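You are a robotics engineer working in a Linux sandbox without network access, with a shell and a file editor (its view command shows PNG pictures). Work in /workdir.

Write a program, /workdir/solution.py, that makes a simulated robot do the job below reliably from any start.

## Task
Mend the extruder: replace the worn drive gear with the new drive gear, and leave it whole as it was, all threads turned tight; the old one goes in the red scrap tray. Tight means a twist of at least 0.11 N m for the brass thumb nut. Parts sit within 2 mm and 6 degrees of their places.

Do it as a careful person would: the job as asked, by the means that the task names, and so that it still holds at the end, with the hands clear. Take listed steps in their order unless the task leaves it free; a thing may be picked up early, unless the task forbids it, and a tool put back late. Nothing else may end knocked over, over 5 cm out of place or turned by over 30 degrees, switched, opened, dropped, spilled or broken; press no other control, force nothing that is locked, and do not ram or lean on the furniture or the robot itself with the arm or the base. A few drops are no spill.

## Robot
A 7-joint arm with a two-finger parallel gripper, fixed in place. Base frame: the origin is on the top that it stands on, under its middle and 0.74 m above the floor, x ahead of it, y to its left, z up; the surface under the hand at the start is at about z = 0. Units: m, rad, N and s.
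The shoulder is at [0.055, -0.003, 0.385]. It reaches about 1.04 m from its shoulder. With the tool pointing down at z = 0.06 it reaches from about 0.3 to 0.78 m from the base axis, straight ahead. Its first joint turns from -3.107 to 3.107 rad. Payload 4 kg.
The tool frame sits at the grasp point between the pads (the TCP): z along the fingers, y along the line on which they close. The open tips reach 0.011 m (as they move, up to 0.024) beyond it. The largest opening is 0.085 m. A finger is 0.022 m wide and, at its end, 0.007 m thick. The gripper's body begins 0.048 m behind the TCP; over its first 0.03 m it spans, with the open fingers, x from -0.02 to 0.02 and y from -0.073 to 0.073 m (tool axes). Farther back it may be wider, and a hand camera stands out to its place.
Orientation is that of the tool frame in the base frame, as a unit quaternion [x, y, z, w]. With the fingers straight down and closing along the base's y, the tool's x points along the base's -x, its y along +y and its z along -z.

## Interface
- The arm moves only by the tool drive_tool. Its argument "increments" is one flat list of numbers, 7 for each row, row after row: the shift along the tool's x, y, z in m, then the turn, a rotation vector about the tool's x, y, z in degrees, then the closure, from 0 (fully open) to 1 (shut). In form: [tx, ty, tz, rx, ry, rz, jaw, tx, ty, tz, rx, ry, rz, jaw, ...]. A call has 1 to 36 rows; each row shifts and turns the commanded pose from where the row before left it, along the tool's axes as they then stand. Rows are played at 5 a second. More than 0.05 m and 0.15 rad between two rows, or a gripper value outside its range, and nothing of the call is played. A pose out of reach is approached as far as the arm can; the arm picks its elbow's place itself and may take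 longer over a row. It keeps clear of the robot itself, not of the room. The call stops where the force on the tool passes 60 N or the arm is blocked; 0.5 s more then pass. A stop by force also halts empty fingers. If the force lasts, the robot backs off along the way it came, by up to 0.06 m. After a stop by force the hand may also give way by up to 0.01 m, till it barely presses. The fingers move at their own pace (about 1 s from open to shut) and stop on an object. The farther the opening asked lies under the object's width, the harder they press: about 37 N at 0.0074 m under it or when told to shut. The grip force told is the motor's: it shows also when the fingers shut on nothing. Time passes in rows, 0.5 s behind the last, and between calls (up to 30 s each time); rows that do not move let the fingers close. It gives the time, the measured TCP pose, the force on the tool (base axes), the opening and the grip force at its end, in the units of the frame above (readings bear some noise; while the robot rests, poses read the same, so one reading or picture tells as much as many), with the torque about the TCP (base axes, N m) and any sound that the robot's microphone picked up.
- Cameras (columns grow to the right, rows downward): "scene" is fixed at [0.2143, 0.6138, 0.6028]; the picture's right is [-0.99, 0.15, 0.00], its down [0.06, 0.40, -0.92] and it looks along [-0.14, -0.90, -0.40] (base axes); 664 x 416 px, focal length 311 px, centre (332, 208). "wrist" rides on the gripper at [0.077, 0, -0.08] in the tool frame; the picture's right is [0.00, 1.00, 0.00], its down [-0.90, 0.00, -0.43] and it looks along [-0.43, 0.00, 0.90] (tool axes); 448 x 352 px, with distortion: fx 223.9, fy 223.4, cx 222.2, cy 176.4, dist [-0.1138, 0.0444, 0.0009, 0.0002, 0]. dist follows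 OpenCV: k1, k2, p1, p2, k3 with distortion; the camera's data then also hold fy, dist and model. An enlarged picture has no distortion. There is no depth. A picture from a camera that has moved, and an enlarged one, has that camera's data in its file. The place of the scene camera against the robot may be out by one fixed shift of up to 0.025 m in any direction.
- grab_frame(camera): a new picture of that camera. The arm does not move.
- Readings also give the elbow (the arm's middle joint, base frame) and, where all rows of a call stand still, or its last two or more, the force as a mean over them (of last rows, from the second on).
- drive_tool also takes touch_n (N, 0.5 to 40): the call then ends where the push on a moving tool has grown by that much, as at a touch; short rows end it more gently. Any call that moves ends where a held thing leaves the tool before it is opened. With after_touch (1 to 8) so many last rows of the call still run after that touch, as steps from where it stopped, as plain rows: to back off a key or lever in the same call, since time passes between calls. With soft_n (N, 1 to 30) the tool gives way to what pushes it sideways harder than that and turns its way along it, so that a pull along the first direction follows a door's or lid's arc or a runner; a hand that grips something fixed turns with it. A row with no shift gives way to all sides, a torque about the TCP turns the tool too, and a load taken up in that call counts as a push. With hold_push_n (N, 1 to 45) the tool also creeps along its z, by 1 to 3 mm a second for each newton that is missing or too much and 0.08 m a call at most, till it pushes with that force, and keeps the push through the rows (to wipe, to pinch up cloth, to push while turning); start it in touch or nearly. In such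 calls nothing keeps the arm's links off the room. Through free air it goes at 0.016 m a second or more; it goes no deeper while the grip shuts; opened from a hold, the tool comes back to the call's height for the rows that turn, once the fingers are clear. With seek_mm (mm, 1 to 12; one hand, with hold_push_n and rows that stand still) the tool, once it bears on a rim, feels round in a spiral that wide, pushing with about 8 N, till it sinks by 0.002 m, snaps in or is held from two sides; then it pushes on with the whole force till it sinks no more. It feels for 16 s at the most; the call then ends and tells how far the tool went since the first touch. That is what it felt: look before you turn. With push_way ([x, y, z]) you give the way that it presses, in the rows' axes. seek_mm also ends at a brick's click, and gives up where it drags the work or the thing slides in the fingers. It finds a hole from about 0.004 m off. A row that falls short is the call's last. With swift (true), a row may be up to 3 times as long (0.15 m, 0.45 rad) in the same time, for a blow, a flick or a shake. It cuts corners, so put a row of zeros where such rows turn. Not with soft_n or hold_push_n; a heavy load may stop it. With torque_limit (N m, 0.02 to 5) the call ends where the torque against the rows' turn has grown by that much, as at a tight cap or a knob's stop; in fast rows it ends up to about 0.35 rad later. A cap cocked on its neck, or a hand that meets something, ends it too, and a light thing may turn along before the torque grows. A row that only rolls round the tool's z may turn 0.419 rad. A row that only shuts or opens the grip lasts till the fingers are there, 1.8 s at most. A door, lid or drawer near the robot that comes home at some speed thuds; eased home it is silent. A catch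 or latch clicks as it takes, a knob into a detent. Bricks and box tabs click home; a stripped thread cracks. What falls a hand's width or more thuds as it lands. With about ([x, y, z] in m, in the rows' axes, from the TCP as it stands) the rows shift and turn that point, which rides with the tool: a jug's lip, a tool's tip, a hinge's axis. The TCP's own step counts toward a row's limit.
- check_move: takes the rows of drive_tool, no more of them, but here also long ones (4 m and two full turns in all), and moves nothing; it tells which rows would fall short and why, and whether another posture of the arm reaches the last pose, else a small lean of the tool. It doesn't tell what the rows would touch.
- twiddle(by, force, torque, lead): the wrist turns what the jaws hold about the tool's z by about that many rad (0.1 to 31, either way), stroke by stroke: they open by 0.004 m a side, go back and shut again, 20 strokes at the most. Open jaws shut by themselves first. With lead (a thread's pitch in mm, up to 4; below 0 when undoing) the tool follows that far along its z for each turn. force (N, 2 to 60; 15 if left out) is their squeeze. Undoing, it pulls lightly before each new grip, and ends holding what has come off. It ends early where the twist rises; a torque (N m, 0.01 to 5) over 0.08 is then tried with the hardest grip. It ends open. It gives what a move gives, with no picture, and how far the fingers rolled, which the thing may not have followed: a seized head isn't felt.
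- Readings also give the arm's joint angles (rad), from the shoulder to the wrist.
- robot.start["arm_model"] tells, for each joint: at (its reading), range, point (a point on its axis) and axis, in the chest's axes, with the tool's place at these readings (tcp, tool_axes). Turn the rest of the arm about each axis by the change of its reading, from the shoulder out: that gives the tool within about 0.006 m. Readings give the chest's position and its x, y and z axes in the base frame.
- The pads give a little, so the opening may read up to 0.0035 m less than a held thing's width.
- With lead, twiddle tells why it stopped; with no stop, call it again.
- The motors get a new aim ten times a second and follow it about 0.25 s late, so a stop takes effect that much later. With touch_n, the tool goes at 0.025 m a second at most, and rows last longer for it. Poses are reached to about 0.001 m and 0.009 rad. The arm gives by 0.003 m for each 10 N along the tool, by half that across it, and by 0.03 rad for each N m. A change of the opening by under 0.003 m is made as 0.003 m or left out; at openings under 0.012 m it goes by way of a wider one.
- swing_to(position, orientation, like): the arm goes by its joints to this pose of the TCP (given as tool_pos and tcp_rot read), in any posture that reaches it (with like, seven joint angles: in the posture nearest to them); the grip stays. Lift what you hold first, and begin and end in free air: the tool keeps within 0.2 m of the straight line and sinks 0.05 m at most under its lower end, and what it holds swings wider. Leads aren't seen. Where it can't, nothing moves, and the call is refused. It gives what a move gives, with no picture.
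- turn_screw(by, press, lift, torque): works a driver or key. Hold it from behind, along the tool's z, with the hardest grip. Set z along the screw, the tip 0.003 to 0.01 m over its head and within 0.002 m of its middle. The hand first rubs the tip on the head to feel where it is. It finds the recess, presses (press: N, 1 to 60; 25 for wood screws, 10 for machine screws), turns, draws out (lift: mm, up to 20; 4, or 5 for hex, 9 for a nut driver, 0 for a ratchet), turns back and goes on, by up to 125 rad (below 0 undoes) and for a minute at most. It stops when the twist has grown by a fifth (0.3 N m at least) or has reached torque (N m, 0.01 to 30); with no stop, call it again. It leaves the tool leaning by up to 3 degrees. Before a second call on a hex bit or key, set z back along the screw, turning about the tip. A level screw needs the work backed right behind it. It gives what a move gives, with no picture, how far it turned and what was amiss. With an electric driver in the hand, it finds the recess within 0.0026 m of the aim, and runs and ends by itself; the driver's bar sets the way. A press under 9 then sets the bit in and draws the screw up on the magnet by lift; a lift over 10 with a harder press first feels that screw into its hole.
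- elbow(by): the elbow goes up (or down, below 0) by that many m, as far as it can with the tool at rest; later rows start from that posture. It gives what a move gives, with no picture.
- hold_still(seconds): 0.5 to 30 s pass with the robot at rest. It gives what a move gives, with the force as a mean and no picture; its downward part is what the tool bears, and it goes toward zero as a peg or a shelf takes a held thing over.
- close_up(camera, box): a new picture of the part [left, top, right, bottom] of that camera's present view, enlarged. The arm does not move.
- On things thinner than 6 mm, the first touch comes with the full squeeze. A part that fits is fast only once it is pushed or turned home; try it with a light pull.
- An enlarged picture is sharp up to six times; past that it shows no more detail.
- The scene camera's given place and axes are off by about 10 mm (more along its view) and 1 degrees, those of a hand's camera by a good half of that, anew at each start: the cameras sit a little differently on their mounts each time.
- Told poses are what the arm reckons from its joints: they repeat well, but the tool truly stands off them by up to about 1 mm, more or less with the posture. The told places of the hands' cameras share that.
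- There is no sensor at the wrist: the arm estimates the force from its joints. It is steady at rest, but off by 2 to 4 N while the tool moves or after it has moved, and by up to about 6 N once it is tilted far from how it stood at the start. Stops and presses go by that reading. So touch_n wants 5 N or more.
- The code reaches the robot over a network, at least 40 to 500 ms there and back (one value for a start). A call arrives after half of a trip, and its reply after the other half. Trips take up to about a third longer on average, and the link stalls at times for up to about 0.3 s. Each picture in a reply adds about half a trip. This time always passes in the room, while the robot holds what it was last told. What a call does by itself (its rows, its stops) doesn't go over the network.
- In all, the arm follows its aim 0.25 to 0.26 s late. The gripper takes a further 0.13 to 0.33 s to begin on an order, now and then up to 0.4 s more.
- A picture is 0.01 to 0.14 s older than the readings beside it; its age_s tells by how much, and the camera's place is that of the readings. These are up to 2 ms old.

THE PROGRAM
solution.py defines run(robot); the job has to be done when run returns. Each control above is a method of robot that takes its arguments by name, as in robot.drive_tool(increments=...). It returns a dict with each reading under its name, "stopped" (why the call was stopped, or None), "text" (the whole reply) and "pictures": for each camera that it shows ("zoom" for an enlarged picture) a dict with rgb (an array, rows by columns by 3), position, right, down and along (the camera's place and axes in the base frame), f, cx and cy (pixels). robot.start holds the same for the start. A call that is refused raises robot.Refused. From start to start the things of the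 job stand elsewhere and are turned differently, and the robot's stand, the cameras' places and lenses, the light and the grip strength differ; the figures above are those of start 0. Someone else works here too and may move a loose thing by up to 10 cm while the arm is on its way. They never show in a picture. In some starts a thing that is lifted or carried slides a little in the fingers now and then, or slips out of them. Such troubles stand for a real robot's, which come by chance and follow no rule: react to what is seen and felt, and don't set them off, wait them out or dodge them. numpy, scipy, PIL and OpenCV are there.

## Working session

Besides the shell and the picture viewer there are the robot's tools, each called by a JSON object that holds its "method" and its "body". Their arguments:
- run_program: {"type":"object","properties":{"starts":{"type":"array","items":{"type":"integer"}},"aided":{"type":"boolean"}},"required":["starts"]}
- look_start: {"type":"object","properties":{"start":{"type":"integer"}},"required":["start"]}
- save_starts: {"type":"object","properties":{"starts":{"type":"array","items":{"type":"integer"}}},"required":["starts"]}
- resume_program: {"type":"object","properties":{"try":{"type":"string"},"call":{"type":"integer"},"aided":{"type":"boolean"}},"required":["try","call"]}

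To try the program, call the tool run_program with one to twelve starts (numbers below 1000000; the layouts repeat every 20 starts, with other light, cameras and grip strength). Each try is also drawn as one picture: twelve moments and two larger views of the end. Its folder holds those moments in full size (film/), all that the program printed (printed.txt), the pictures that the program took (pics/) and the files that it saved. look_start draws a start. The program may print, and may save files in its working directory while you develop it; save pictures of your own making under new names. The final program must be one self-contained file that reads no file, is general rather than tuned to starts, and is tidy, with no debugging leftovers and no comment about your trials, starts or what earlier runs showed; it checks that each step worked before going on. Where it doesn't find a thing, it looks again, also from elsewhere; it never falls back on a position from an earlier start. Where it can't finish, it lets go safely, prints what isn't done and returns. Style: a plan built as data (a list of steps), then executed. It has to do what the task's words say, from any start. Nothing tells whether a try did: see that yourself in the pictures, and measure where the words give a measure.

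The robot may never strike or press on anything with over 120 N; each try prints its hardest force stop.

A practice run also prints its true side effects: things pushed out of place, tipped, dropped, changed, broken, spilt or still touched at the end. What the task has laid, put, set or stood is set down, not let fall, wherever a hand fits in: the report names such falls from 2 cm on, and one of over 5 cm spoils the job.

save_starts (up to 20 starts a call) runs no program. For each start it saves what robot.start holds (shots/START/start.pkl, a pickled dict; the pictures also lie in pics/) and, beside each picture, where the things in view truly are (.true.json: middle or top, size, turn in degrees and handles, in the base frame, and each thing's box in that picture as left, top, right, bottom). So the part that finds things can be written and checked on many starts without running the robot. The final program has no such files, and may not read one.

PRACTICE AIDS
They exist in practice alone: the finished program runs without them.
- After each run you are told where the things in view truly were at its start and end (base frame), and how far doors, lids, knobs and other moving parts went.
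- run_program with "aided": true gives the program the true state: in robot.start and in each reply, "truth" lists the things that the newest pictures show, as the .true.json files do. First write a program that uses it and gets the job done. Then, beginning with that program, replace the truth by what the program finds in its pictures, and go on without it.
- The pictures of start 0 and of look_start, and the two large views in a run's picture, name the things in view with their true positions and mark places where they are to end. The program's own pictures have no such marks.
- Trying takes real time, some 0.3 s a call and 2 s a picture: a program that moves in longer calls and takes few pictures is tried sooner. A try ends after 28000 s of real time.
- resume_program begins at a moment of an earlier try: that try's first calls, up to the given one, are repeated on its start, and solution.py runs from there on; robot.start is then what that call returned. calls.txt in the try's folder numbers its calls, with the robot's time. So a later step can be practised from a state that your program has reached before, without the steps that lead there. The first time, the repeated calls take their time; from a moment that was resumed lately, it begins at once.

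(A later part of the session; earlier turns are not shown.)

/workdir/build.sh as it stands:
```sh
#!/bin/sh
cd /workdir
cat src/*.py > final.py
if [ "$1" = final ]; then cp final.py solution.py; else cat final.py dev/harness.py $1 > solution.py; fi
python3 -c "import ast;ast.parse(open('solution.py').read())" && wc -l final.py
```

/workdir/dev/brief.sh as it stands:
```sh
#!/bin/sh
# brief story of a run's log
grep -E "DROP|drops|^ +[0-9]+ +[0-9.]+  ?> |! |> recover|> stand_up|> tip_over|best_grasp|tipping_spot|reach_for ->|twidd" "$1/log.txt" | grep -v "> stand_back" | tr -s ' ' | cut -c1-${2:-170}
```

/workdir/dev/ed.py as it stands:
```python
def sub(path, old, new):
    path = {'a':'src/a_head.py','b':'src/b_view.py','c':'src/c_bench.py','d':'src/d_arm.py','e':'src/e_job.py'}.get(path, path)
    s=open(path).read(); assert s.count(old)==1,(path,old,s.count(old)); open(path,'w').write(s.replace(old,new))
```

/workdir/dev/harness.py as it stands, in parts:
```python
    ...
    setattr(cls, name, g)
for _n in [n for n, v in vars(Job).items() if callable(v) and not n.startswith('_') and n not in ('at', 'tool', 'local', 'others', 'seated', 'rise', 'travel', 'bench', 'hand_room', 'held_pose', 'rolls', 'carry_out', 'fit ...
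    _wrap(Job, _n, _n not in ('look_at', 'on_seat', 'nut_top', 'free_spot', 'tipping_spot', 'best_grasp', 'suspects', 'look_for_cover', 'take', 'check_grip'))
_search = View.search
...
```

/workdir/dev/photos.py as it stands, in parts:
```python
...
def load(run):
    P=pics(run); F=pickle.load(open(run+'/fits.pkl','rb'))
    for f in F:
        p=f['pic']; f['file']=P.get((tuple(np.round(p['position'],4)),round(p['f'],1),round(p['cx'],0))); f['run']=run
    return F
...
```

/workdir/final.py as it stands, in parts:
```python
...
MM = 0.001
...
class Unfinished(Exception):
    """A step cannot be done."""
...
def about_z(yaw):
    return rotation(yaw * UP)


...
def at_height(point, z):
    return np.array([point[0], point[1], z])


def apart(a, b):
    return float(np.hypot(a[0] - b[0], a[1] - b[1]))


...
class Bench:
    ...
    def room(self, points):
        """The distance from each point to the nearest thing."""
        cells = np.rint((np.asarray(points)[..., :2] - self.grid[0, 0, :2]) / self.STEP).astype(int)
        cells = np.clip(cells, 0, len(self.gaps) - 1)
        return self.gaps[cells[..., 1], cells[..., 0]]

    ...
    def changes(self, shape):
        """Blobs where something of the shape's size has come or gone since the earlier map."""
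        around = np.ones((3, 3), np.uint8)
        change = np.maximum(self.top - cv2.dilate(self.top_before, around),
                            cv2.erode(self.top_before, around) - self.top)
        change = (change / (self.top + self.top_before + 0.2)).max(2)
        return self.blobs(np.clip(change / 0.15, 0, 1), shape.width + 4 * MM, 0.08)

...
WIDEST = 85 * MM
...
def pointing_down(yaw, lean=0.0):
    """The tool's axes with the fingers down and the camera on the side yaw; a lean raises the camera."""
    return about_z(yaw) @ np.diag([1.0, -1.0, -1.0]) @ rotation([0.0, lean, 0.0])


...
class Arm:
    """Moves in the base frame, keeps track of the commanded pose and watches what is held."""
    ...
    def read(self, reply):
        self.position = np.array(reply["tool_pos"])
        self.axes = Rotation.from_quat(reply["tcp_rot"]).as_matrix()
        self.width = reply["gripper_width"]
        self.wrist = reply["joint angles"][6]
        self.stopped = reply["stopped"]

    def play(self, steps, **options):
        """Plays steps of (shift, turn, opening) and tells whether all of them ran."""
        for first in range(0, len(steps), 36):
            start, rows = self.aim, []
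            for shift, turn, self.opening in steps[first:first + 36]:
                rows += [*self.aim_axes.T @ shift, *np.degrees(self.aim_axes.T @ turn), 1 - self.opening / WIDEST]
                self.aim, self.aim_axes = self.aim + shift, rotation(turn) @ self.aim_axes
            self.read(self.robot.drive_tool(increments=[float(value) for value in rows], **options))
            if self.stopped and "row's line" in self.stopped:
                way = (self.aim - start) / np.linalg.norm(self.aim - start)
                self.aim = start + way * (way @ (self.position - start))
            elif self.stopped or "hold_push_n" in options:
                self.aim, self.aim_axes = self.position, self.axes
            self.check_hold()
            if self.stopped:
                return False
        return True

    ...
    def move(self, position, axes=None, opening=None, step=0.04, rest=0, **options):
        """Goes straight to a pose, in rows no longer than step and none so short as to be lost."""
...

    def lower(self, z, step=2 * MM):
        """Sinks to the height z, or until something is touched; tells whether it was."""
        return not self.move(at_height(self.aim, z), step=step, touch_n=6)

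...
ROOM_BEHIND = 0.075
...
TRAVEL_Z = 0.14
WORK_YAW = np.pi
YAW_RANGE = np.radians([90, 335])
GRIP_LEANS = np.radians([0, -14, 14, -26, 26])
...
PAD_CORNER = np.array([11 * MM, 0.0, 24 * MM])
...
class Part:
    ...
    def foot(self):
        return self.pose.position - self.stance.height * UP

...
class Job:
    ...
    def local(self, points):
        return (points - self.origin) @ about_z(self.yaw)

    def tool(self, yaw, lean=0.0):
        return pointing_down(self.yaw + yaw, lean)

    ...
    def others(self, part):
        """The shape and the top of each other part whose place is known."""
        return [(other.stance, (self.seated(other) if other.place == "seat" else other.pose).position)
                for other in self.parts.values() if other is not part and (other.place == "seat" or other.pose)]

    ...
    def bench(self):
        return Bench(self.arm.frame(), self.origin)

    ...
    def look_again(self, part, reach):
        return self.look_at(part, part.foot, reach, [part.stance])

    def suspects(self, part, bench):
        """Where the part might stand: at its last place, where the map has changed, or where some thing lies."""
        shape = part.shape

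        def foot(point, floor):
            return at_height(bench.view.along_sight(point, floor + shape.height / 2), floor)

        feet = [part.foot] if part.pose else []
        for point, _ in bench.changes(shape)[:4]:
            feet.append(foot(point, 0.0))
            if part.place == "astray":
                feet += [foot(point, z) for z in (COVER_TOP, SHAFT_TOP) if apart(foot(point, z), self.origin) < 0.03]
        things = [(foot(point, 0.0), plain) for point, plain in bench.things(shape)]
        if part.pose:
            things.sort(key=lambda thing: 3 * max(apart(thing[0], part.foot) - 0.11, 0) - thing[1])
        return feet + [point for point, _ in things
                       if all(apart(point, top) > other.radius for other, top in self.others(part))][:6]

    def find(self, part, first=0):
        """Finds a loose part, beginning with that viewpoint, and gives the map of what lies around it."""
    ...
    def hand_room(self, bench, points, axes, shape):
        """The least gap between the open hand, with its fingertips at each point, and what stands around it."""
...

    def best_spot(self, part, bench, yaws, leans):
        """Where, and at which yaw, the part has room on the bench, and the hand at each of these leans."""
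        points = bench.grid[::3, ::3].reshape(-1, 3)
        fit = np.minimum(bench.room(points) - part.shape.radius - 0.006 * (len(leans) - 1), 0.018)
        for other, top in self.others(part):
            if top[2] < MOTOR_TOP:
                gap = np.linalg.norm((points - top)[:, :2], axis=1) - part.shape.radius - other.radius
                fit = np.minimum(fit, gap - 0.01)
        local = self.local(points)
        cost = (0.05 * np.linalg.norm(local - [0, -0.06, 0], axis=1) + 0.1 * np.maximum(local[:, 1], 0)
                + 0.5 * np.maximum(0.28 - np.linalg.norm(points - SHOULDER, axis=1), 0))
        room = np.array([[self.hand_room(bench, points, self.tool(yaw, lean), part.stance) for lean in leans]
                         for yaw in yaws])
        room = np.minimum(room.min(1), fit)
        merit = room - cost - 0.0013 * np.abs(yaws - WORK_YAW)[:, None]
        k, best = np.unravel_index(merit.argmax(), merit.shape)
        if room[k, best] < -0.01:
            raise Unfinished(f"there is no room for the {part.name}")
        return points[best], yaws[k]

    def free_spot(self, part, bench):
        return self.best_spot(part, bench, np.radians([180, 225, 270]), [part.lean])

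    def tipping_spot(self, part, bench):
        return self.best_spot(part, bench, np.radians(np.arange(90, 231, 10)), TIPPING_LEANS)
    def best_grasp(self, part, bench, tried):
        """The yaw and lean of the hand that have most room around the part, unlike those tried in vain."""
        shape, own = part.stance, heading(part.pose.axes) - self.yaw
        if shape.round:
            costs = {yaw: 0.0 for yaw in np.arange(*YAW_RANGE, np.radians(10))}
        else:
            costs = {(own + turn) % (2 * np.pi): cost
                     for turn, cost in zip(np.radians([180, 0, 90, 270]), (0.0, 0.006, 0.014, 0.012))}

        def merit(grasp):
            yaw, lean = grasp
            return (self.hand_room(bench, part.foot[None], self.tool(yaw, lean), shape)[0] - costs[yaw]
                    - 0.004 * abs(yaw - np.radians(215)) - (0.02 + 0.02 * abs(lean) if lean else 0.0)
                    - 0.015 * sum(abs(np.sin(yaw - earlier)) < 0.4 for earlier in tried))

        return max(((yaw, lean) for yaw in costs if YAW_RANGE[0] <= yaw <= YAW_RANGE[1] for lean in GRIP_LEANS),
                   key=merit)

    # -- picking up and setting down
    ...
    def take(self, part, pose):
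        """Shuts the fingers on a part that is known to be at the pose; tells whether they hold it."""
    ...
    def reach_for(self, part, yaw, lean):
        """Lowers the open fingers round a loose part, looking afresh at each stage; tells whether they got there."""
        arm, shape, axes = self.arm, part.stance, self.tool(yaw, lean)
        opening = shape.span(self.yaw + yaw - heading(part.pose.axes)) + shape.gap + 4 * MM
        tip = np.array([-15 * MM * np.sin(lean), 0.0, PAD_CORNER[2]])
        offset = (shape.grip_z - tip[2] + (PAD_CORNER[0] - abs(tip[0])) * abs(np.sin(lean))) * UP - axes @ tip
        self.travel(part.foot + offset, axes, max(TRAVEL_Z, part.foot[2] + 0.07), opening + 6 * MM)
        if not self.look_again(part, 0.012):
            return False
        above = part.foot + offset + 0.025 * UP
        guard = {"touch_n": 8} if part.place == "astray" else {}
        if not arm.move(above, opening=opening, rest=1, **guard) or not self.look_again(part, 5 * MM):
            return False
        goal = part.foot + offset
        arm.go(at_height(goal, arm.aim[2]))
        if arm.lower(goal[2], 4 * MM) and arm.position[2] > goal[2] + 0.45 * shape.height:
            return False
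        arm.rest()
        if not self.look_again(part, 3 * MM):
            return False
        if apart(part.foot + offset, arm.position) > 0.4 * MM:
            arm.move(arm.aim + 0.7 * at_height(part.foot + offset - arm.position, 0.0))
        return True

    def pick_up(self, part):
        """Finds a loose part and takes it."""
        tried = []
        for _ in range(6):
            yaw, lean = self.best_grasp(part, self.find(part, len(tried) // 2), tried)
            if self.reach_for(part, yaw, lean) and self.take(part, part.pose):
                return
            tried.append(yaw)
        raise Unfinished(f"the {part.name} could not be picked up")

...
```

```bash
cd /workdir && grep -h "out of reach" runs/016_start16/log.txt | tr -s ' ' | cut -c1-520 | head -8; grep -h "mount" runs/016_start16/log.txt; grep -c "out of reach" runs/016_start*/log.txt; grep -h "frame" runs/016_start16/log.txt | head -3; tail -3 runs/016_start16/log.txt | cut -c1-200; ls runs/016_start16
```

```text
 286 474.2 ~drive 13 p=[ 13.7 -117.9 49.7] y=130.0 F=[0.4, 0.9, 0.7] Tz=-0.27 w=40.1 g=42.7 j3=0.07 ["out of reach, approached as far as the arm can: row 9 (row 9: the arm would meet the robot's body; short by 0.001 m and 0.052 rad)"]
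 361 596.6 ~drive 13 p=[ 14.1 -117.3 50.3] y=130.0 F=[-0.5, 0.1, 1.1] Tz=0.07 w=40.1 g=41.8 j3=0.02 ["out of reach, approached as far as the arm can: row 9 (row 9: the arm would meet the robot's body; short by 0.001 m and 0.052 rad)"]
  25   28.8    mount [ 3.4 -2.6 -2.8 -3.3  3.6  5.9] [317. 150.   0.] 224.84317113812764
runs/016_start0/log.txt:0
runs/016_start1/log.txt:0
runs/016_start11/log.txt:0
runs/016_start13/log.txt:0
runs/016_start14/log.txt:0
runs/016_start16/log.txt:2
runs/016_start2/log.txt:0
runs/016_start3/log.txt:0
runs/016_start4/log.txt:0
runs/016_start6/log.txt:3
runs/016_start8/log.txt:0
runs/016_start9/log.txt:0
   5    8.3   frame new(240,221,14) sink(317,150,75) fan(317,150,84) nut(317,172,93) nut(317,128,93)
   9   11.1    frame new(240,221,14) sink(317,150,75) fan(317,150,84) nut(317,172,93) nut(317,128,93) tray(338,327,20)
  28   32.5    frame new(4,-105,14) sink(0,0,75) fan(0,0,84) nut(-16,-16,93) nut(15,16,93) tray(-140,-111,20)
 447  726.5  ! recover Unfinished('the heat sink could not be picked up')
 447  726.5  > withdraw()
 448  728.8   ~drive 6  p=[  0.1 -80.1 250. ] y=179.7 F=[-0.3, 1.1, 1.2] Tz=-0.16 w=62.4 g=0.1 j3=-0.43 
calls.txt
film
film.png
fits.pkl
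log.txt
pics
printed.txt
solution.py
```

```bash
cd /workdir && grep -rh -A1 "check_move" runs/*/calls.txt | head -5; grep -rl "check_move" dev/*.py src_013 runs/*/solution.py | head; for s in 2 4 9 11 13 14; do echo "== $s"; dev/brief.sh runs/016_start$s 110 | grep -E "DROP|tip_over|! |twid" | head -24; done
```

```text
45 60.1 s check_move
46 61.4 s drive_tool
47 61.6 s check_move
48 62.8 s drive_tool
49 63.0 s check_move
dev/e5.py
dev/harness.py
runs/008_start1/solution.py
runs/008_start10/solution.py
runs/008_start15/solution.py
runs/008_start17/solution.py
runs/008_start19/solution.py
runs/008_start2/solution.py
runs/008_start3/solution.py
runs/008_start5/solution.py
== 2
 85 239.0 DROP ('rear nut', False) [ 15.5 15.5 140. ] [-59.8 -78.1 140. ] 2 4
 86 241.6 ! park Slipped()
 86 241.6 ! take_off Slipped()
 152 318.8 DROP ('heat sink', False) [ 0. 0. 140.] [ -59.6 -156.1 140. ] 1 5
 153 321.6 ! park Slipped()
 153 321.6 ! take_off Slipped()
 217 406.6 > tip_over(SINK_INVERTED, [ -59.6 -168.1 0. ], 2.443, 0.0055, 0.02)
 226 423.6 > tip_over(SINK_INVERTED, [ -59.6 -168.1 0. ], 2.443, 0.02, 0.0055)
 274 488.7 DROP ('new gear', True) [ -5.9 -176. 140. ] [ -0.1 0.1 140. ] 1 5
 275 491.5 ! insert Slipped()
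 275 491.5 ! put_on Slipped()
 517 928.7 ~twidd 0 p=[ 15.9 15.8 109.6] y=250.8 F=[-2.4, 1.2, 0.3] Tz=0.16 w=27.5 g=0.1 j3=-0.23 ['fingers ro
 524 949.9 ~twidd 0 p=[-15.1 -16.1 110.4] y=250.3 F=[-2.0, 0.8, 0.8] Tz=0.1 w=27.5 g=0.0 j3=-0.27 ['fingers ro
== 4
 55 136.0 DROP ('front nut', False) [-15.5 -15.5 140. ] [ 17.7 -108.1 140. ] 1 3
 56 138.3 ! park Slipped()
 56 138.3 ! take_off Slipped()
 155 325.3 DROP ('heat sink', False) [ 0. 0. 140.] [-108.1 -17.7 140. ] 1 3
 156 327.7 ! park Slipped()
 156 327.7 ! take_off Slipped()
 223 408.5 DROP ('new gear', True) [ 76.1 -110.1 140. ] [ 0.2 -0.5 140. ] 2 4
 224 411.0 ! insert Slipped()
 224 411.0 ! put_on Slipped()
 301 496.9 > tip_over(GEAR_ON_SIDE, [ 65.7 -108.2 0. ], 3.142, 0.0068, 0.007)
 341 552.7 > tip_over(GEAR_INVERTED, [ 65.7 -108.2 0. ], 3.142, 0.007, 0.0068)
 350 573.7 > tip_over(GEAR_INVERTED, [ 65.7 -108.2 0. ], 3.142, 0.0068, 0.007)
 459 700.8 ! insert Slipped()
 459 700.8 ! put_on Slipped()
 459 700.8 ! screw_on Slipped()
 514 754.8 ! insert Slipped()
 514 754.8 ! put_on Slipped()
 514 754.8 ! screw_on Slipped()
 660 1094.5 ~twidd 0 p=[ 15.4 15.9 110. ] y=252.4 F=[-1.0, -0.6, 1.4] Tz=0.02 w=27.6 g=0.0 j3=-0.18 ['fingers 
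 667 1115.7 ~twidd 0 p=[-15.9 -16.1 110.3] y=253.0 F=[-1.2, 1.0, -0.3] Tz=-0.08 w=26.4 g=0.1 j3=-0.21 ['finger
== 9
 84 240.0 DROP ('rear nut', False) [ 15.5 15.5 140. ] [-63.5 -63.8 140. ] 0 3
 85 242.4 ! park Slipped()
 85 242.4 ! take_off Slipped()
 137 294.8 DROP ('fan', False) [ 0. 0. 140.] [-110.3 -0.2 140. ] 0 3
 138 297.2 ! park Slipped()
 138 297.2 ! take_off Slipped()
 197 368.6 > tip_over(FAN_INVERTED, [ -46.3 -165.6 0. ], 2.443, 0.005, 0.02)
 206 389.1 > tip_over(FAN_INVERTED, [ -46.3 -165.6 0. ], 2.443, 0.02, 0.005)
 248 456.1 DROP ('worn gear', False) [ 0. 0. 140.] [-138.4 -111.3 140. ] 0 5
 249 458.8 ! scrap Slipped()
 410 652.2 > tip_over(NUT, [ -33.7 -118.9 0. ], 2.269, 0.0045, 0.009)
 419 673.0 > tip_over(NUT, [ -33.7 -118.9 0. ], 2.269, 0.009, 0.0045)
 543 983.7 ~twidd 0 p=[ 15.4 15.6 109.8] y=250.5 F=[2.6, -0.5, -0.2] Tz=-0.09 w=27.5 g=0.1 j3=-0.23 ['fingers 
 550 1007.0 ~twidd 0 p=[-16.1 -16.3 109.9] y=228.1 F=[2.4, 1.4, 0.1] Tz=0.12 w=27.5 g=0.1 j3=-0.22 ['fingers r
== 11
 136 333.0 DROP ('worn gear', False) [ 0. -0. 140.] [-138.3 -111.3 140. ] 1 5
 137 336.0 ! scrap Slipped()
 220 455.5 DROP ('heat sink', True) [ -33.7 -168.7 140. ] [ -0.5 0. 140. ] 1 5
 221 458.4 ! insert Slipped()
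 221 458.4 ! put_on Slipped()
 279 546.6 > tip_over(SINK_INVERTED, [ -46.3 -165.6 0. ], 2.443, 0.0055, 0.02)
 288 568.9 > tip_over(SINK_INVERTED, [ -46.3 -165.6 0. ], 2.443, 0.02, 0.0055)
 418 832.4 DROP ('front nut', True) [ -48.4 -103.8 140. ] [-15.1 -15.4 140. ] 1 3
 419 834.9 ! insert Slipped()
 419 834.9 ! put_on Slipped()
 419 834.9 ! screw_on Slipped()
 509 1044.9 ~twidd 0 p=[ 15.4 15.9 110.5] y=252.5 F=[-1.9, 1.4, -0.7] Tz=-0.08 w=26.5 g=0.1 j3=-0.30 ['fingers
 516 1067.4 ~twidd 0 p=[-15.6 -15.8 110.2] y=249.0 F=[-0.2, 0.8, 0.2] Tz=-0.01 w=27.5 g=0.1 j3=-0.34 ['fingers
== 13
 103 274.3 DROP ('fan', False) [ 0. 0. 140.] [114.5 -89.4 140. ] 2 4
 104 276.9 ! park Slipped()
 104 276.9 ! take_off Slipped()
 213 408.4 DROP ('heat sink', True) [108.5 -59. 140. ] [ -0.2 -0.3 140. ] 3 4
 214 411.0 ! insert Slipped()
 214 411.0 ! put_on Slipped()
 381 689.5 DROP ('front nut', True) [ -23.4 -108.1 140. ] [-15.4 -15.3 140. ] 0 3
 382 691.9 ! insert Slipped()
 382 691.9 ! put_on Slipped()
 382 691.9 ! screw_on Slipped()
 475 880.5 ~twidd 0 p=[ 15.2 15.2 109.1] y=243.1 F=[-1.3, 1.0, 1.4] Tz=-0.03 w=27.5 g=0.2 j3=-0.13 ['fingers r
 482 901.4 ~twidd 0 p=[-15.4 -15.6 110. ] y=255.5 F=[-1.4, -1.0, 1.3] Tz=-0.05 w=26.5 g=0.1 j3=-0.21 ['fingers
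== 14
 85 261.2 DROP ('rear nut', False) [ 15.5 15.5 140. ] [ 36.6 -101.8 140. ] 2 3
 86 263.7 ! park Slipped()
 86 263.7 ! take_off Slipped()
 226 440.4 DROP ('heat sink', True) [-108. -18.3 140. ] [ -0.1 0.5 140. ] 2 3
 227 442.9 ! insert Slipped()
 227 442.9 ! put_on Slipped()
 377 711.8 DROP ('front nut', True) [ -16.7 -107.9 140. ] [-16. -14.9 140. ] 0 3
 378 714.3 ! insert Slipped()
 378 714.3 ! put_on Slipped()
 378 714.3 ! screw_on Slipped()
 464 816.8 > tip_over(NUT, [ 0.5 -90. 0. ], 3.316, 0.0045, 0.009)
 473 835.6 > tip_over(NUT, [ 0.5 -90. 0. ], 3.316, 0.009, 0.0045)
 543 1023.0 ~twidd 0 p=[ 15. 15.4 110.9] y=257.1 F=[0.4, -0.8, 0.8] Tz=0.05 w=26.4 g=0.1 j3=-0.19 ['fingers ro
 550 1046.3 ~twidd 0 p=[-16.4 -16.8 110.3] y=241.4 F=[0.9, -1.3, 1.3] Tz=-0.04 w=27.6 g=0.1 j3=-0.15 ['fingers
```

```bash
cd /workdir && grep -n -B3 -A12 "check_move" runs/008_start1/solution.py | head -80; grep -h -i "check" runs/008_start1/log.txt | head -5 | cut -c1-400
```

```text
93-        for row in ([0,0,0.00014,0,0,0,0],[0,0,0.00004,0,0,0,0],[0,0,0,0,0,0.14,0],[0,0,0,0,0,0.04,0],[0,0,0,0,0,0.014,0]):
94-            p,R=a.p,a.R; a.take(robot.drive_tool(increments=row*20)); print(row,(a.p-p)*1000,np.degrees(Rot.from_matrix(R.T@a.R).as_rotvec()))
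95-        for dz in (0.00004,0.0001,0.0003):
96:            try: print(dz,robot.check_move(increments=[0,0,dz,0,0,24,0])['text']); robot.drive_tool(increments=[0,0,dz,0,0,24,0,0,0,-dz,0,0,-24,0]); print('ok')
97-            except robot.Refused as e: print(e)grep: runs/008_start1/log.txt: No such file or directory
```

```bash
cd /workdir && awk '$1>=440 && $1<=520' runs/016_start4/log.txt | grep -v -E "search|stand_back|~swing|suspects" | tr -s ' ' | cut -c1-190 | head -90
```

```text
 440 683.1 ~drive 3 p=[ -0.4 -0.2 139.9] y=179.9 F=[-0.5, 1.4, -0.2] Tz=-0.22 w=51.6 g=0.0 j3=0.21 
 441 684.6 ~drive 2 p=[ -0.4 0. 139.8] y=179.9 F=[-0.6, 1.4, -0.3] Tz=-0.22 w=60.0 g=0.0 j3=0.21 
 442 684.6 = on_seat(fan, 0.002) -> <[ 0. 0.3 84.4] -0.0 s1.35> true fan [-0.4 -0.4 85. ] yaw -0 tilt 0
 442 684.6 = is_seated -> True 
 442 684.6 > screw_on(rear nut)
 442 684.6 > put_on(rear nut)
 442 684.6 > pick_up(rear nut)
 442 684.6 > find(rear nut, 0)
 443 686.4 ~drive 5 p=[ -0. -89.9 219.5] y=215.0 F=[-1.1, -0.4, 1.7] Tz=-0.05 w=85.3 g=0.2 j3=0.07 
 445 687.1 frame new(0,0,62) sink(0,-1,75) fan(0,0,85) nut(17,-108,9) nut(-37,-103,9) worn(-141,-110,18) tray(-142,-111,20)
 446 687.1 = look_at(rear nut, [ -36.3 -101.9 0. ], 0.0126, (NUT)) -> True 
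 446 687.1 now NUT <[ -36.3 -102.6 9. ] 20.3 s1.28> true nut [ -36.7 -103.3 9. ] yaw 163 tilt 0
 446 687.1 = find -> . 
 446 687.1 = best_grasp(rear nut, ., ()) -> (3.665,0) 
 446 687.1 > reach_for(rear nut, 3.665, 0)
 447 689.2 ~drive 4 p=[ -36.5 -103. 139.8] y=210.0 F=[-1.3, 0.3, 0.3] Tz=-0.06 w=34.8 g=0.0 j3=0.08 
 448 689.2 = look_at(rear nut, [ -36.3 -102.6 0. ], 0.012, (NUT)) -> True 
 448 689.2 now NUT <[ -36.5 -102.4 9. ] 20.3 s1.27> true nut [ -36.7 -103.3 9. ] yaw 163 tilt 0
 449 691.0 ~drive 4 p=[ -36.5 -102.8 51.4] y=210.1 F=[-0.6, -1.6, -0.2] Tz=-0.07 w=28.8 g=0.1 j3=0.07 
 450 691.0 = look_at(rear nut, [ -36.5 -102.4 0. ], 0.005, (NUT)) -> True 
 450 691.0 now NUT <[ -37.1 -102.5 9. ] 20.3 s1.21> true nut [ -36.7 -103.3 9. ] yaw 163 tilt 0
 451 692.1 ~drive 1 p=[ -37.3 -101.9 51.8] y=210.1 F=[-1.6, -1.4, -0.4] Tz=-0.07 w=28.8 g=0.0 j3=0.07 
 452 694.1 ~drive 7 ['touch_n'] p=[ -37.6 -102.2 26. ] y=210.1 F=[-1.0, 0.3, 2.5] Tz=0.06 w=28.8 g=0.1 j3=0.06 
 453 695.0 ~drive 2 p=[ -37.6 -102.2 26.4] y=210.1 F=[-0.9, 0.3, 2.4] Tz=0.07 w=28.8 g=0.0 j3=0.06 
 454 695.0 = look_at(rear nut, [ -37.1 -102.5 0. ], 0.003, (NUT)) -> True 
 454 695.0 now NUT <[ -36.9 -102.5 9. ] 20.3 s1.14> true nut [ -36.7 -103.3 9. ] yaw 163 tilt 0
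 455 696.1 ~drive 1 p=[ -37.1 -103. 26.3] y=210.1 F=[0.1, 1.2, 0.3] Tz=0.07 w=28.8 g=0.1 j3=0.07 
 455 696.1 = reach_for -> True 
 456 697.6 ~drive 2 p=[ -36.2 -102.3 26.4] y=210.1 F=[0.1, 0.8, 1.9] Tz=-0.01 w=17.6 g=39.9 j3=0.06 
 457 697.6 = take(rear nut, <[ -36.9 -102.5 9. ] 20.3 s1.14>) -> True 
 457 697.6 hold [ 0.7 0. 17.4] lean 0.2 <[ -36.8 -102.6 9. ] 20.3 s0.00> true nut [ -36.7 -103.3 9. ] yaw 164 tilt 0
 457 697.6 hold [ 0.7 0. 17.4] lean 0.2 <[ -36.8 -102.6 9. ] 20.3 s0.00> true nut [ -36.7 -103.3 9. ] yaw 164 tilt 0
 457 697.6 > insert(rear nut)
 458 699.4 ~drive 6 p=[ -37.1 -103.4 139.2] y=210.0 F=[-1.0, -0.2, 1.5] Tz=-0.08 w=0.0 g=30.8 j3=0.07 ['stopped in row 6: the held thing left the tool; the commanded pose is now the measured
 459 700.8 ~drive 4 p=[ -37. -103.3 139. ] y=210.0 F=[-1.3, 0.5, 1.1] Tz=0.01 w=0.0 g=32.1 j3=0.07 
 459 700.8 ! insert Slipped()
 459 700.8 ! put_on Slipped()
 459 700.8 ! screw_on Slipped()
 459 700.8 > recover(rear nut)
 459 700.8 > is_seated(rear nut)
 460 702.4 ~drive 5 p=[ 15.3 15.6 140.8] y=179.8 F=[-0.8, 0.0, -1.4] Tz=-0.02 w=60.4 g=0.0 j3=0.18 
 461 702.4 = on_seat(rear nut, 0.006) -> None 
 462 705.1 ~drive 10 p=[ 15.6 15.5 140. ] y=248.8 F=[-1.5, 0.8, 0.9] Tz=-0.08 w=60.4 g=0.2 j3=-0.15 
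 463 705.1 = on_seat(rear nut, 0.006) -> None 
 463 705.1 = is_seated -> False 
 463 705.1 > pick_up(rear nut)
 463 705.1 > find(rear nut, 0)
 464 707.0 ~drive 5 p=[ 1.1 -90.6 219.6] y=215.0 F=[-0.9, -1.6, 1.6] Tz=0.03 w=85.3 g=0.1 j3=0.01 
 466 707.9 frame new(0,0,62) sink(0,-1,75) fan(0,0,85) nut(17,-108,9) nut(-11,-155,9) worn(-141,-110,18) tray(-142,-111,20)
 468 707.9 = look_at(rear nut, [ -36.8 -102.3 0. ], 0.0126, (NUT,NUT_ON_EDGE)) -> False 
 470 707.9 = look_at(rear nut, [ -11.3 -153.6 0. ], 0.0126, (NUT,NUT_ON_EDGE)) -> True 
 470 707.9 now NUT <[ -10.5 -154.5 9. ] 179.8 s1.32> true nut [ -10.8 -155.3 9. ] yaw 162 tilt 0
 470 707.9 = find -> . 
 470 707.9 = best_grasp(rear nut, ., ()) -> (3.665,0) 
 470 707.9 > reach_for(rear nut, 3.665, 0)
 471 710.8 ~drive 4 p=[ -10.2 -154.7 139.6] y=210.1 F=[-0.5, -2.2, 1.1] Tz=0.01 w=35.2 g=0.0 j3=0.09 
 472 710.8 = look_at(rear nut, [ -10.5 -154.5 0. ], 0.012, (NUT)) -> True 
 472 710.8 now NUT <[ -10.8 -154.8 9. ] 179.8 s1.28> true nut [ -10.8 -155.3 9. ] yaw 162 tilt 0
 473 715.4 ~drive 4 ['touch_n'] p=[ -10.8 -155. 51.2] y=210.1 F=[-2.2, 0.3, 1.3] Tz=0.05 w=29.1 g=0.1 j3=0.07 
 474 715.4 = look_at(rear nut, [ -10.8 -154.8 0. ], 0.005, (NUT)) -> True 
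 474 715.4 now NUT <[ -11.1 -154.8 9. ] 179.8 s1.22> true nut [ -10.8 -155.3 9. ] yaw 162 tilt 0
 475 716.4 ~drive 1 p=[ -10.8 -155. 51.4] y=210.1 F=[-2.1, 0.4, 1.2] Tz=0.06 w=29.1 g=0.1 j3=0.07 
 476 718.3 ~drive 7 ['touch_n'] p=[ -10.8 -154.8 25.9] y=210.1 F=[-1.5, 0.0, 1.5] Tz=0.09 w=29.1 g=0.1 j3=0.07 
 477 719.3 ~drive 2 p=[ -10.8 -154.7 26. ] y=210.1 F=[-1.5, 0.0, 1.5] Tz=0.09 w=29.1 g=0.2 j3=0.07 
 478 719.3 = look_at(rear nut, [ -11.1 -154.8 -0. ], 0.003, (NUT)) -> True 
 478 719.3 now NUT <[ -11.3 -154.9 9. ] 179.8 s1.19> true nut [ -10.8 -155.3 9. ] yaw 162 tilt 0
 479 720.2 ~drive 1 p=[ -10.8 -154.7 26. ] y=210.1 F=[-1.5, 0.0, 1.6] Tz=0.1 w=29.1 g=0.1 j3=0.07 
 479 720.2 = reach_for -> True 
 480 721.8 ~drive 2 p=[ -11.6 -155.4 26. ] y=210.1 F=[-0.2, -0.1, 0.5] Tz=0.02 w=17.6 g=40.1 j3=0.07 
 481 721.8 = take(rear nut, <[ -11.3 -154.9 9. ] 179.8 s1.19>) -> True 
 481 721.8 hold [-0.4 0.1 17. ] lean 0.2 <[ -11.4 -155.2 9. ] 179.8 s0.00> true nut [ -10.8 -155.3 9. ] yaw 162 tilt 0
 481 721.8 hold [-0.4 0.1 17. ] lean 0.2 <[ -11.4 -155.2 9. ] 179.8 s0.00> true nut [ -10.8 -155.3 9. ] yaw 162 tilt 0
 481 721.8 > park(rear nut)
 482 723.7 ~drive 6 p=[ -11.5 -154.4 139.8] y=210.1 F=[-0.1, 0.3, -0.2] Tz=-0.08 w=17.6 g=39.6 j3=0.08 
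 483 725.0 ~drive 3 p=[ -0.3 -89.5 220.1] y=215.0 F=[-1.9, -1.0, -0.7] Tz=0.1 w=17.6 g=39.1 j3=0.07 
 485 725.8 frame new(0,0,62) sink(0,-1,75) fan(0,0,85) nut(17,-108,9) nut(0,-89,203) worn(-141,-110,18) tray(-142,-111,20)
 485 725.8 = free_spot(rear nut, .) -> ([ -36.3 -101.9 0. ],3.142) 
 486 727.9 ~drive 6 p=[ -36.6 -101.6 139.6] y=180.2 F=[-1.8, -0.6, 2.1] Tz=-0.07 w=17.6 g=39.9 j3=0.21 
 487 727.9 frame new(0,0,62) sink(0,-1,75) fan(0,0,85) nut(17,-108,9) nut(-36,-102,123) worn(-141,-110,18) tray(-142,-111,20)
 487 727.9 > set_down(rear nut, [ -36.3 -101.9 0. ], 3.142)
 488 729.6 ~drive 5 p=[ -36.8 -102.2 40.2] y=180.2 F=[-1.9, 0.0, 2.1] Tz=0.03 w=17.6 g=39.9 j3=0.17 
 489 732.3 ~drive 14 ['touch_n'] p=[ -37.1 -102.1 26. ] y=180.2 F=[-0.3, 1.0, 2.3] Tz=0.05 w=17.6 g=39.4 j3=0.17 ['stopped in row 11: the force on the tool changed by as much ']
 490 733.6 ~drive 2 p=[ -37.1 -102.1 26. ] y=180.2 F=[0.0, 0.9, 2.0] Tz=0.04 w=25.6 g=0.1 j3=0.17 
 491 735.4 ~drive 6 p=[ -36.7 -101.5 139.9] y=180.2 F=[-1.4, 0.5, -0.3] Tz=-0.06 w=25.6 g=0.0 j3=0.20 
 491 735.4 > stand_up(rear nut)
 491 735.4 > find(rear nut)
 492 737.0 ~drive 5 p=[ 0.1 -89.6 219.7] y=215.0 F=[-0.3, -0.2, 2.1] Tz=-0.09 w=85.3 g=0.0 j3=0.05 
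 494 737.8 frame new(0,0,62) sink(0,-1,75) fan(0,0,85) nut(17,-108,9) nut(-37,-102,9) worn(-141,-110,18) tray(-142,-111,20)
 496 737.8 = look_at(rear nut, [ -36.3 -101.9 0. ], 0.0126, (NUT,NUT_ON_EDGE)) -> True 
 496 737.8 now NUT <[ -35.8 -102.2 9. ] 149.9 s1.28> true nut [ -36.7 -102.3 9. ] yaw 132 tilt 0
```

```bash
cd /workdir && cp solution.py /tmp/sol_backup.py && cat > dev/e_check.py <<'EOF'
def run(robot):
    import time
    arm = Arm.__new__(Arm); arm.robot = robot; arm.read(robot.start); arm.aim, arm.aim_axes = arm.position, arm.axes
    O, Y = np.array([0.317, 0.150, 0]), np.radians(224.84)
    def at(x, y, z): return O + about_z(Y) @ np.array([x, y, z])
    def check(poses):
        p, R, rows = arm.aim, arm.aim_axes, []
        for q, A in poses:
            rows += [*R.T @ (q - p), *np.degrees(Rotation.from_matrix(R.T @ A).as_rotvec()), 1]
            p, R = q, A
        return robot.check_move(increments=[float(v) for v in rows])
    out = open('log.txt', 'w')
    for k, (x, y, yaw) in enumerate([(0.0045, -0.106, 130), (0.0045, -0.106, 180), (-0.046, -0.165, 140), (0.057, -0.163, 277), (0.3, -0.1, 180), (-0.06, -0.1, 130)]):
        a = Y + np.radians(yaw)
        r = check([(at(x, y, 0.14), pointing_down(a)), (at(x, y, 0.027), pointing_down(a, np.radians(-28))), (at(x, y, 0.05), pointing_down(a, np.radians(62))), (at(x, y, 0.03), pointing_down(a, np.radians(62)))])
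        print(x, y, yaw, {k: v for k, v in r.items() if k != 'pictures'}, file=out)
EOF
cat final.py dev/e_check.py > solution.py; sed -n 270,280p runs/016_start16/calls.txt
```

```text
270 448.5 s drive_tool
271 450.3 s drive_tool
272 450.4 s close_up
273 452.3 s drive_tool
274 454.4 s drive_tool
275 455.1 s swing_to
276 455.2 s grab_frame
277 458.3 s drive_tool
278 459.9 s drive_tool
279 462.4 s drive_tool
280 463.7 s drive_tool
```

{"method": "resume_program", "body": {"try": "016_start16", "call": 275, "aided": true}}

```text
start 16: the program ran to its end; ended at 456 s after 6 calls; force stops 0; side effects: ext sink is still touched; picture: runs/017_start16/film.png
truly, at the start (base frame, m): extruder heat sink middle [0.317, 0.15, 0.069], turned -135.0 degrees; extruder fan middle [0.317, 0.15, 0.079], turned -135.0 degrees; brass thumb nut middle [0.317, 0.172, 0.089], turned -135.0 degrees; brass thumb nut middle [0.317, 0.128, 0.089], turned -135.0 degrees; red scrap tray top [0.338, 0.327, 0.004], turned -135.0 degrees; leaflet middle [0.403, -0.105, 0.133], turned -116.0 degrees
truly, at the end (base frame, m):
```

```bash
cd /workdir && cat runs/017_start16/log.txt | cut -c1-900; cat runs/017_start16/printed.txt
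```

```text
0.0045 -0.106 130 {'stopped': None, 'text': "would fall short: row 3, 4 (row 3: the arm would meet the robot's body; short by 0.003 m and 0.209 rad; no clear posture reaches the last pose from here; it does with the tool turned by [-0.105, -0.175, -0.157] rad about the base axes)", 'would fall short': "row 3, 4 (row 3: the arm would meet the robot's body; short by 0.003 m and 0.209 rad; no clear posture reaches the last pose from here; it does with the tool turned by [-0.105, -0.175, -0.157] rad about the base axes)", 'truth': []}
0.0045 -0.106 180 {'stopped': None, 'text': 'would fall short: row 3, 4 (row 3: joint 4 at its end (1 is at the shoulder); short by 0.013 m and 0.925 rad; no clear posture reaches the last pose from here; it does with the tool turned by [0.175, 0.175, 0.471] rad about the base axes)', 'would fall short': 'row 3, 4 (row 3: joint 4 at its end (1 is at the shoulder); short by 0.013 m and 0.925 rad; no clear posture reaches the last pose from here; it does with the tool turned by [0.175, 0.175, 0.471] rad about the base axes)', 'truth': []}
-0.046 -0.165 140 {'stopped': None, 'text': 'every row is in reach', 'every row is in reach': '', 'truth': []}
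0.057 -0.163 277 {'stopped': None, 'text': "would fall short: row 2, 3, 4 (row 2: the arm would meet the robot's body; short by 0.058 m and 0.244 rad; another posture of the arm reaches the last pose)", 'would fall short': "row 2, 3, 4 (row 2: the arm would meet the robot's body; short by 0.058 m and 0.244 rad; another posture of the arm reaches the last pose)", 'truth': []}
0.3 -0.1 180 {'stopped': None, 'text': 'would fall short: row 1, 2, 3, 4 (row 1: joint 4 at its end (1 is at the shoulder); short by 0.221 m and 0.436 rad; no clear posture reaches the last pose from here)', 'would fall short': 'row 1, 2, 3, 4 (row 1: joint 4 at its end (1 is at the shoulder); short by 0.221 m and 0.436 rad; no clear posture reaches the last pose from here)', 'truth': []}
-0.06 -0.1 130 {'stopped': None, 'text': 'every row is in reach', 'every row is in reach': '', 'truth': []}
```

```bash
cd /workdir && cat dev/ed.py && cp -r src src_016 && cat > /tmp/p1.py <<'EOF'
from ed import sub
sub('d', '''        self.stopped = reply["stopped"]
''', '''        self.stopped = reply["stopped"]
        self.fell_short = "out of reach" in reply.get("text", "")
''')
sub('d', '''            elif self.stopped or "hold_push_n" in options:''', '''            elif self.stopped or self.fell_short or "hold_push_n" in options:''')
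sub('d', '''    def lower(self, z, step=2 * MM):''', '''    def can_reach(self, poses):
        """Whether the tool could go through these pairs of position and axes, one after the other."""
        rows = []
        for (start, axes), (goal, goal_axes) in zip([(self.aim, self.aim_axes)] + poses, poses):
            turn = Rotation.from_matrix(axes.T @ goal_axes).as_rotvec()
            rows += [*axes.T @ (goal - start), *np.degrees(turn), 1 - self.opening / WIDEST]
        return "would fall short" not in self.robot.check_move(increments=[float(value) for value in rows])["text"]

    def lower(self, z, step=2 * MM):''')
sub('e', '''        return feet + [point for point, _ in things
                       if all(apart(point, top) > other.radius for other, top in self.others(part))][:6]
''', '''        things = [point for point, _ in things
                  if all(apart(point, top) > other.radius for other, top in self.others(part))]
        return [point for point in feet + things if self.local(point)[1] < ROOM_BEHIND + 0.035][:12]
''')
sub('e', '''        for point, _ in bench.changes(shape)[:4]:''', '''        for point, _ in bench.changes(shape)[:5]:''')
sub('e', '''        merit = room - cost - 0.0013 * np.abs(yaws - WORK_YAW)[:, None]
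        k, best = np.unravel_index(merit.argmax(), merit.shape)
        if room[k, best] < -0.01:
            raise Unfinished(f"there is no room for the {part.name}")
        return points[best], yaws[k]
''', '''        merit = room - cost - 0.0013 * np.abs(yaws - WORK_YAW)[:, None]
        for _ in range(30):
            k, best = np.unravel_index(merit.argmax(), merit.shape)
            if room[k, best] < -0.01:
                break
            if self.in_reach(points[best], yaws[k], leans):
                return points[best], yaws[k]
            merit[np.ix_(np.abs(yaws - yaws[k]) < 0.2, np.linalg.norm(points - points[best], axis=1) < 0.025)] = -np.inf
        raise Unfinished(f"there is no room for the {part.name}")
''')
sub('e', '''    def best_spot(self, part, bench, yaws, leans):''', '''    def in_reach(self, point, yaw, leans):
        """Whether the arm can bring the fingertips down to the point, and lean the hand there in these ways."""
        poses = [(point - PAD_CORNER[2] * axes[:, 2], axes) for axes in (self.tool(yaw, lean) for lean in leans)]
        return self.arm.can_reach([(at_height(poses[0][0], TRAVEL_Z), poses[0][1])] + poses)

    def best_spot(self, part, bench, yaws, leans):''')
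sub('e', '''        """The yaw and lean of the hand that have most room around the part, unlike those tried in vain."""''',
 '''        """The yaw and lean of the hand that have most room around the part, unlike those tried in vain; or None."""''')
sub('e', '''        def merit(grasp):
            yaw, lean = grasp
            return (self.hand_room(bench, part.foot[None], self.tool(yaw, lean), shape)[0] - costs[yaw]
                    - 0.004 * abs(yaw - np.radians(215)) - (0.02 + 0.02 * abs(lean) if lean else 0.0)
                    - 0.015 * sum(abs(np.sin(yaw - earlier)) < 0.4 for earlier in tried))

        return max(((yaw, lean) for yaw in costs if YAW_RANGE[0] <= yaw <= YAW_RANGE[1] for lean in GRIP_LEANS),
                   key=merit)
''', '''        rooms = {(yaw, lean): self.hand_room(bench, part.foot[None], self.tool(yaw, lean), shape)[0]
                 for yaw in costs if YAW_RANGE[0] <= yaw <= YAW_RANGE[1] for lean in GRIP_LEANS}

        def merit(grasp):
            yaw, lean = grasp
            return (rooms[grasp] - costs[yaw] - 0.004 * abs(yaw - np.radians(215))
                    - (0.02 + 0.02 * abs(lean) if lean else 0.0)
                    - 0.015 * sum(abs(np.sin(yaw - earlier)) < 0.4 for earlier in tried))

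        for yaw, lean in sorted(rooms, key=merit, reverse=True)[:40]:
            if rooms[yaw, lean] > -0.03 and self.in_reach(part.foot, yaw, [lean]):
                return yaw, lean
        return None
''')
sub('e', '''        guard = {"touch_n": 8} if part.place == "astray" else {}
        if not arm.move(above, opening=opening, rest=1, **guard) or not self.look_again(part, 5 * MM):
            return False
''', '''        astray = part.place == "astray"  # it may lean on something, and then matches badly from close by
        if not arm.move(above, opening=opening, rest=1, **({"touch_n": 8} if astray else {})):
            return False
        if not self.look_again(part, 5 * MM) and not astray:
            return False
''')
sub('e', '''        if not self.look_again(part, 3 * MM):
            return False
''', '''        if not self.look_again(part, 3 * MM) and not astray:
            return False
''')
sub('e', '''        for _ in range(6):
            yaw, lean = self.best_grasp(part, self.find(part, len(tried) // 2), tried)
            if self.reach_for(part, yaw, lean) and self.take(part, part.pose):
                return
            tried.append(yaw)
''', '''        for attempt in range(6):
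            grasp = self.best_grasp(part, self.find(part, attempt // 2), tried)
            if grasp is None:
                continue
            if self.reach_for(part, *grasp) and self.take(part, part.pose):
                return
            tried.append(grasp[0])
''')
EOF
PYTHONPATH=$PYTHONPATH:dev python3 /tmp/p1.py && sed -i "s/'best_spot', 'is_part', 'let_go'/'best_spot', 'is_part', 'let_go'/; s/'look_for_cover', 'take', 'check_grip'/'look_for_cover', 'take', 'check_grip', 'in_reach'/" dev/harness.py && ./build.sh dev/inject.py && python3 - <<'EOF'
import pickle
d=pickle.load(open('/workdir/shots/0/start.pkl','rb')); print({k:(type(v).__name__) for k,v in d.items()})
EOF
```

```text
def sub(path, old, new):
    path = {'a':'src/a_head.py','b':'src/b_view.py','c':'src/c_bench.py','d':'src/d_arm.py','e':'src/e_job.py'}.get(path, path)
    s=open(path).read(); assert s.count(old)==1,(path,old,s.count(old)); open(path,'w').write(s.replace(old,new))
1329 final.py
{'stopped': 'NoneType', 'text': 'str', 'time_s': 'float', 'tool_pos': 'list', 'tcp_rot': 'list', 'wrist_force': 'list', 'torque': 'list', 'gripper_width': 'float', 'gripper_force': 'float', 'joint angles': 'list', 'elbow': 'list', 'chest position': 'list', 'chest axes': 'list', 'pictures': 'dict', 'arm_model': 'dict'}
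```

```bash
cd /workdir && PYTHONPATH=$PYTHONPATH:dev python3 - <<'EOF'
from ed import sub
sub('d', '''reply.get("text", "")''', '''reply["text"]''')
EOF
./build.sh dev/inject.py
```

```text
1329 final.py
```

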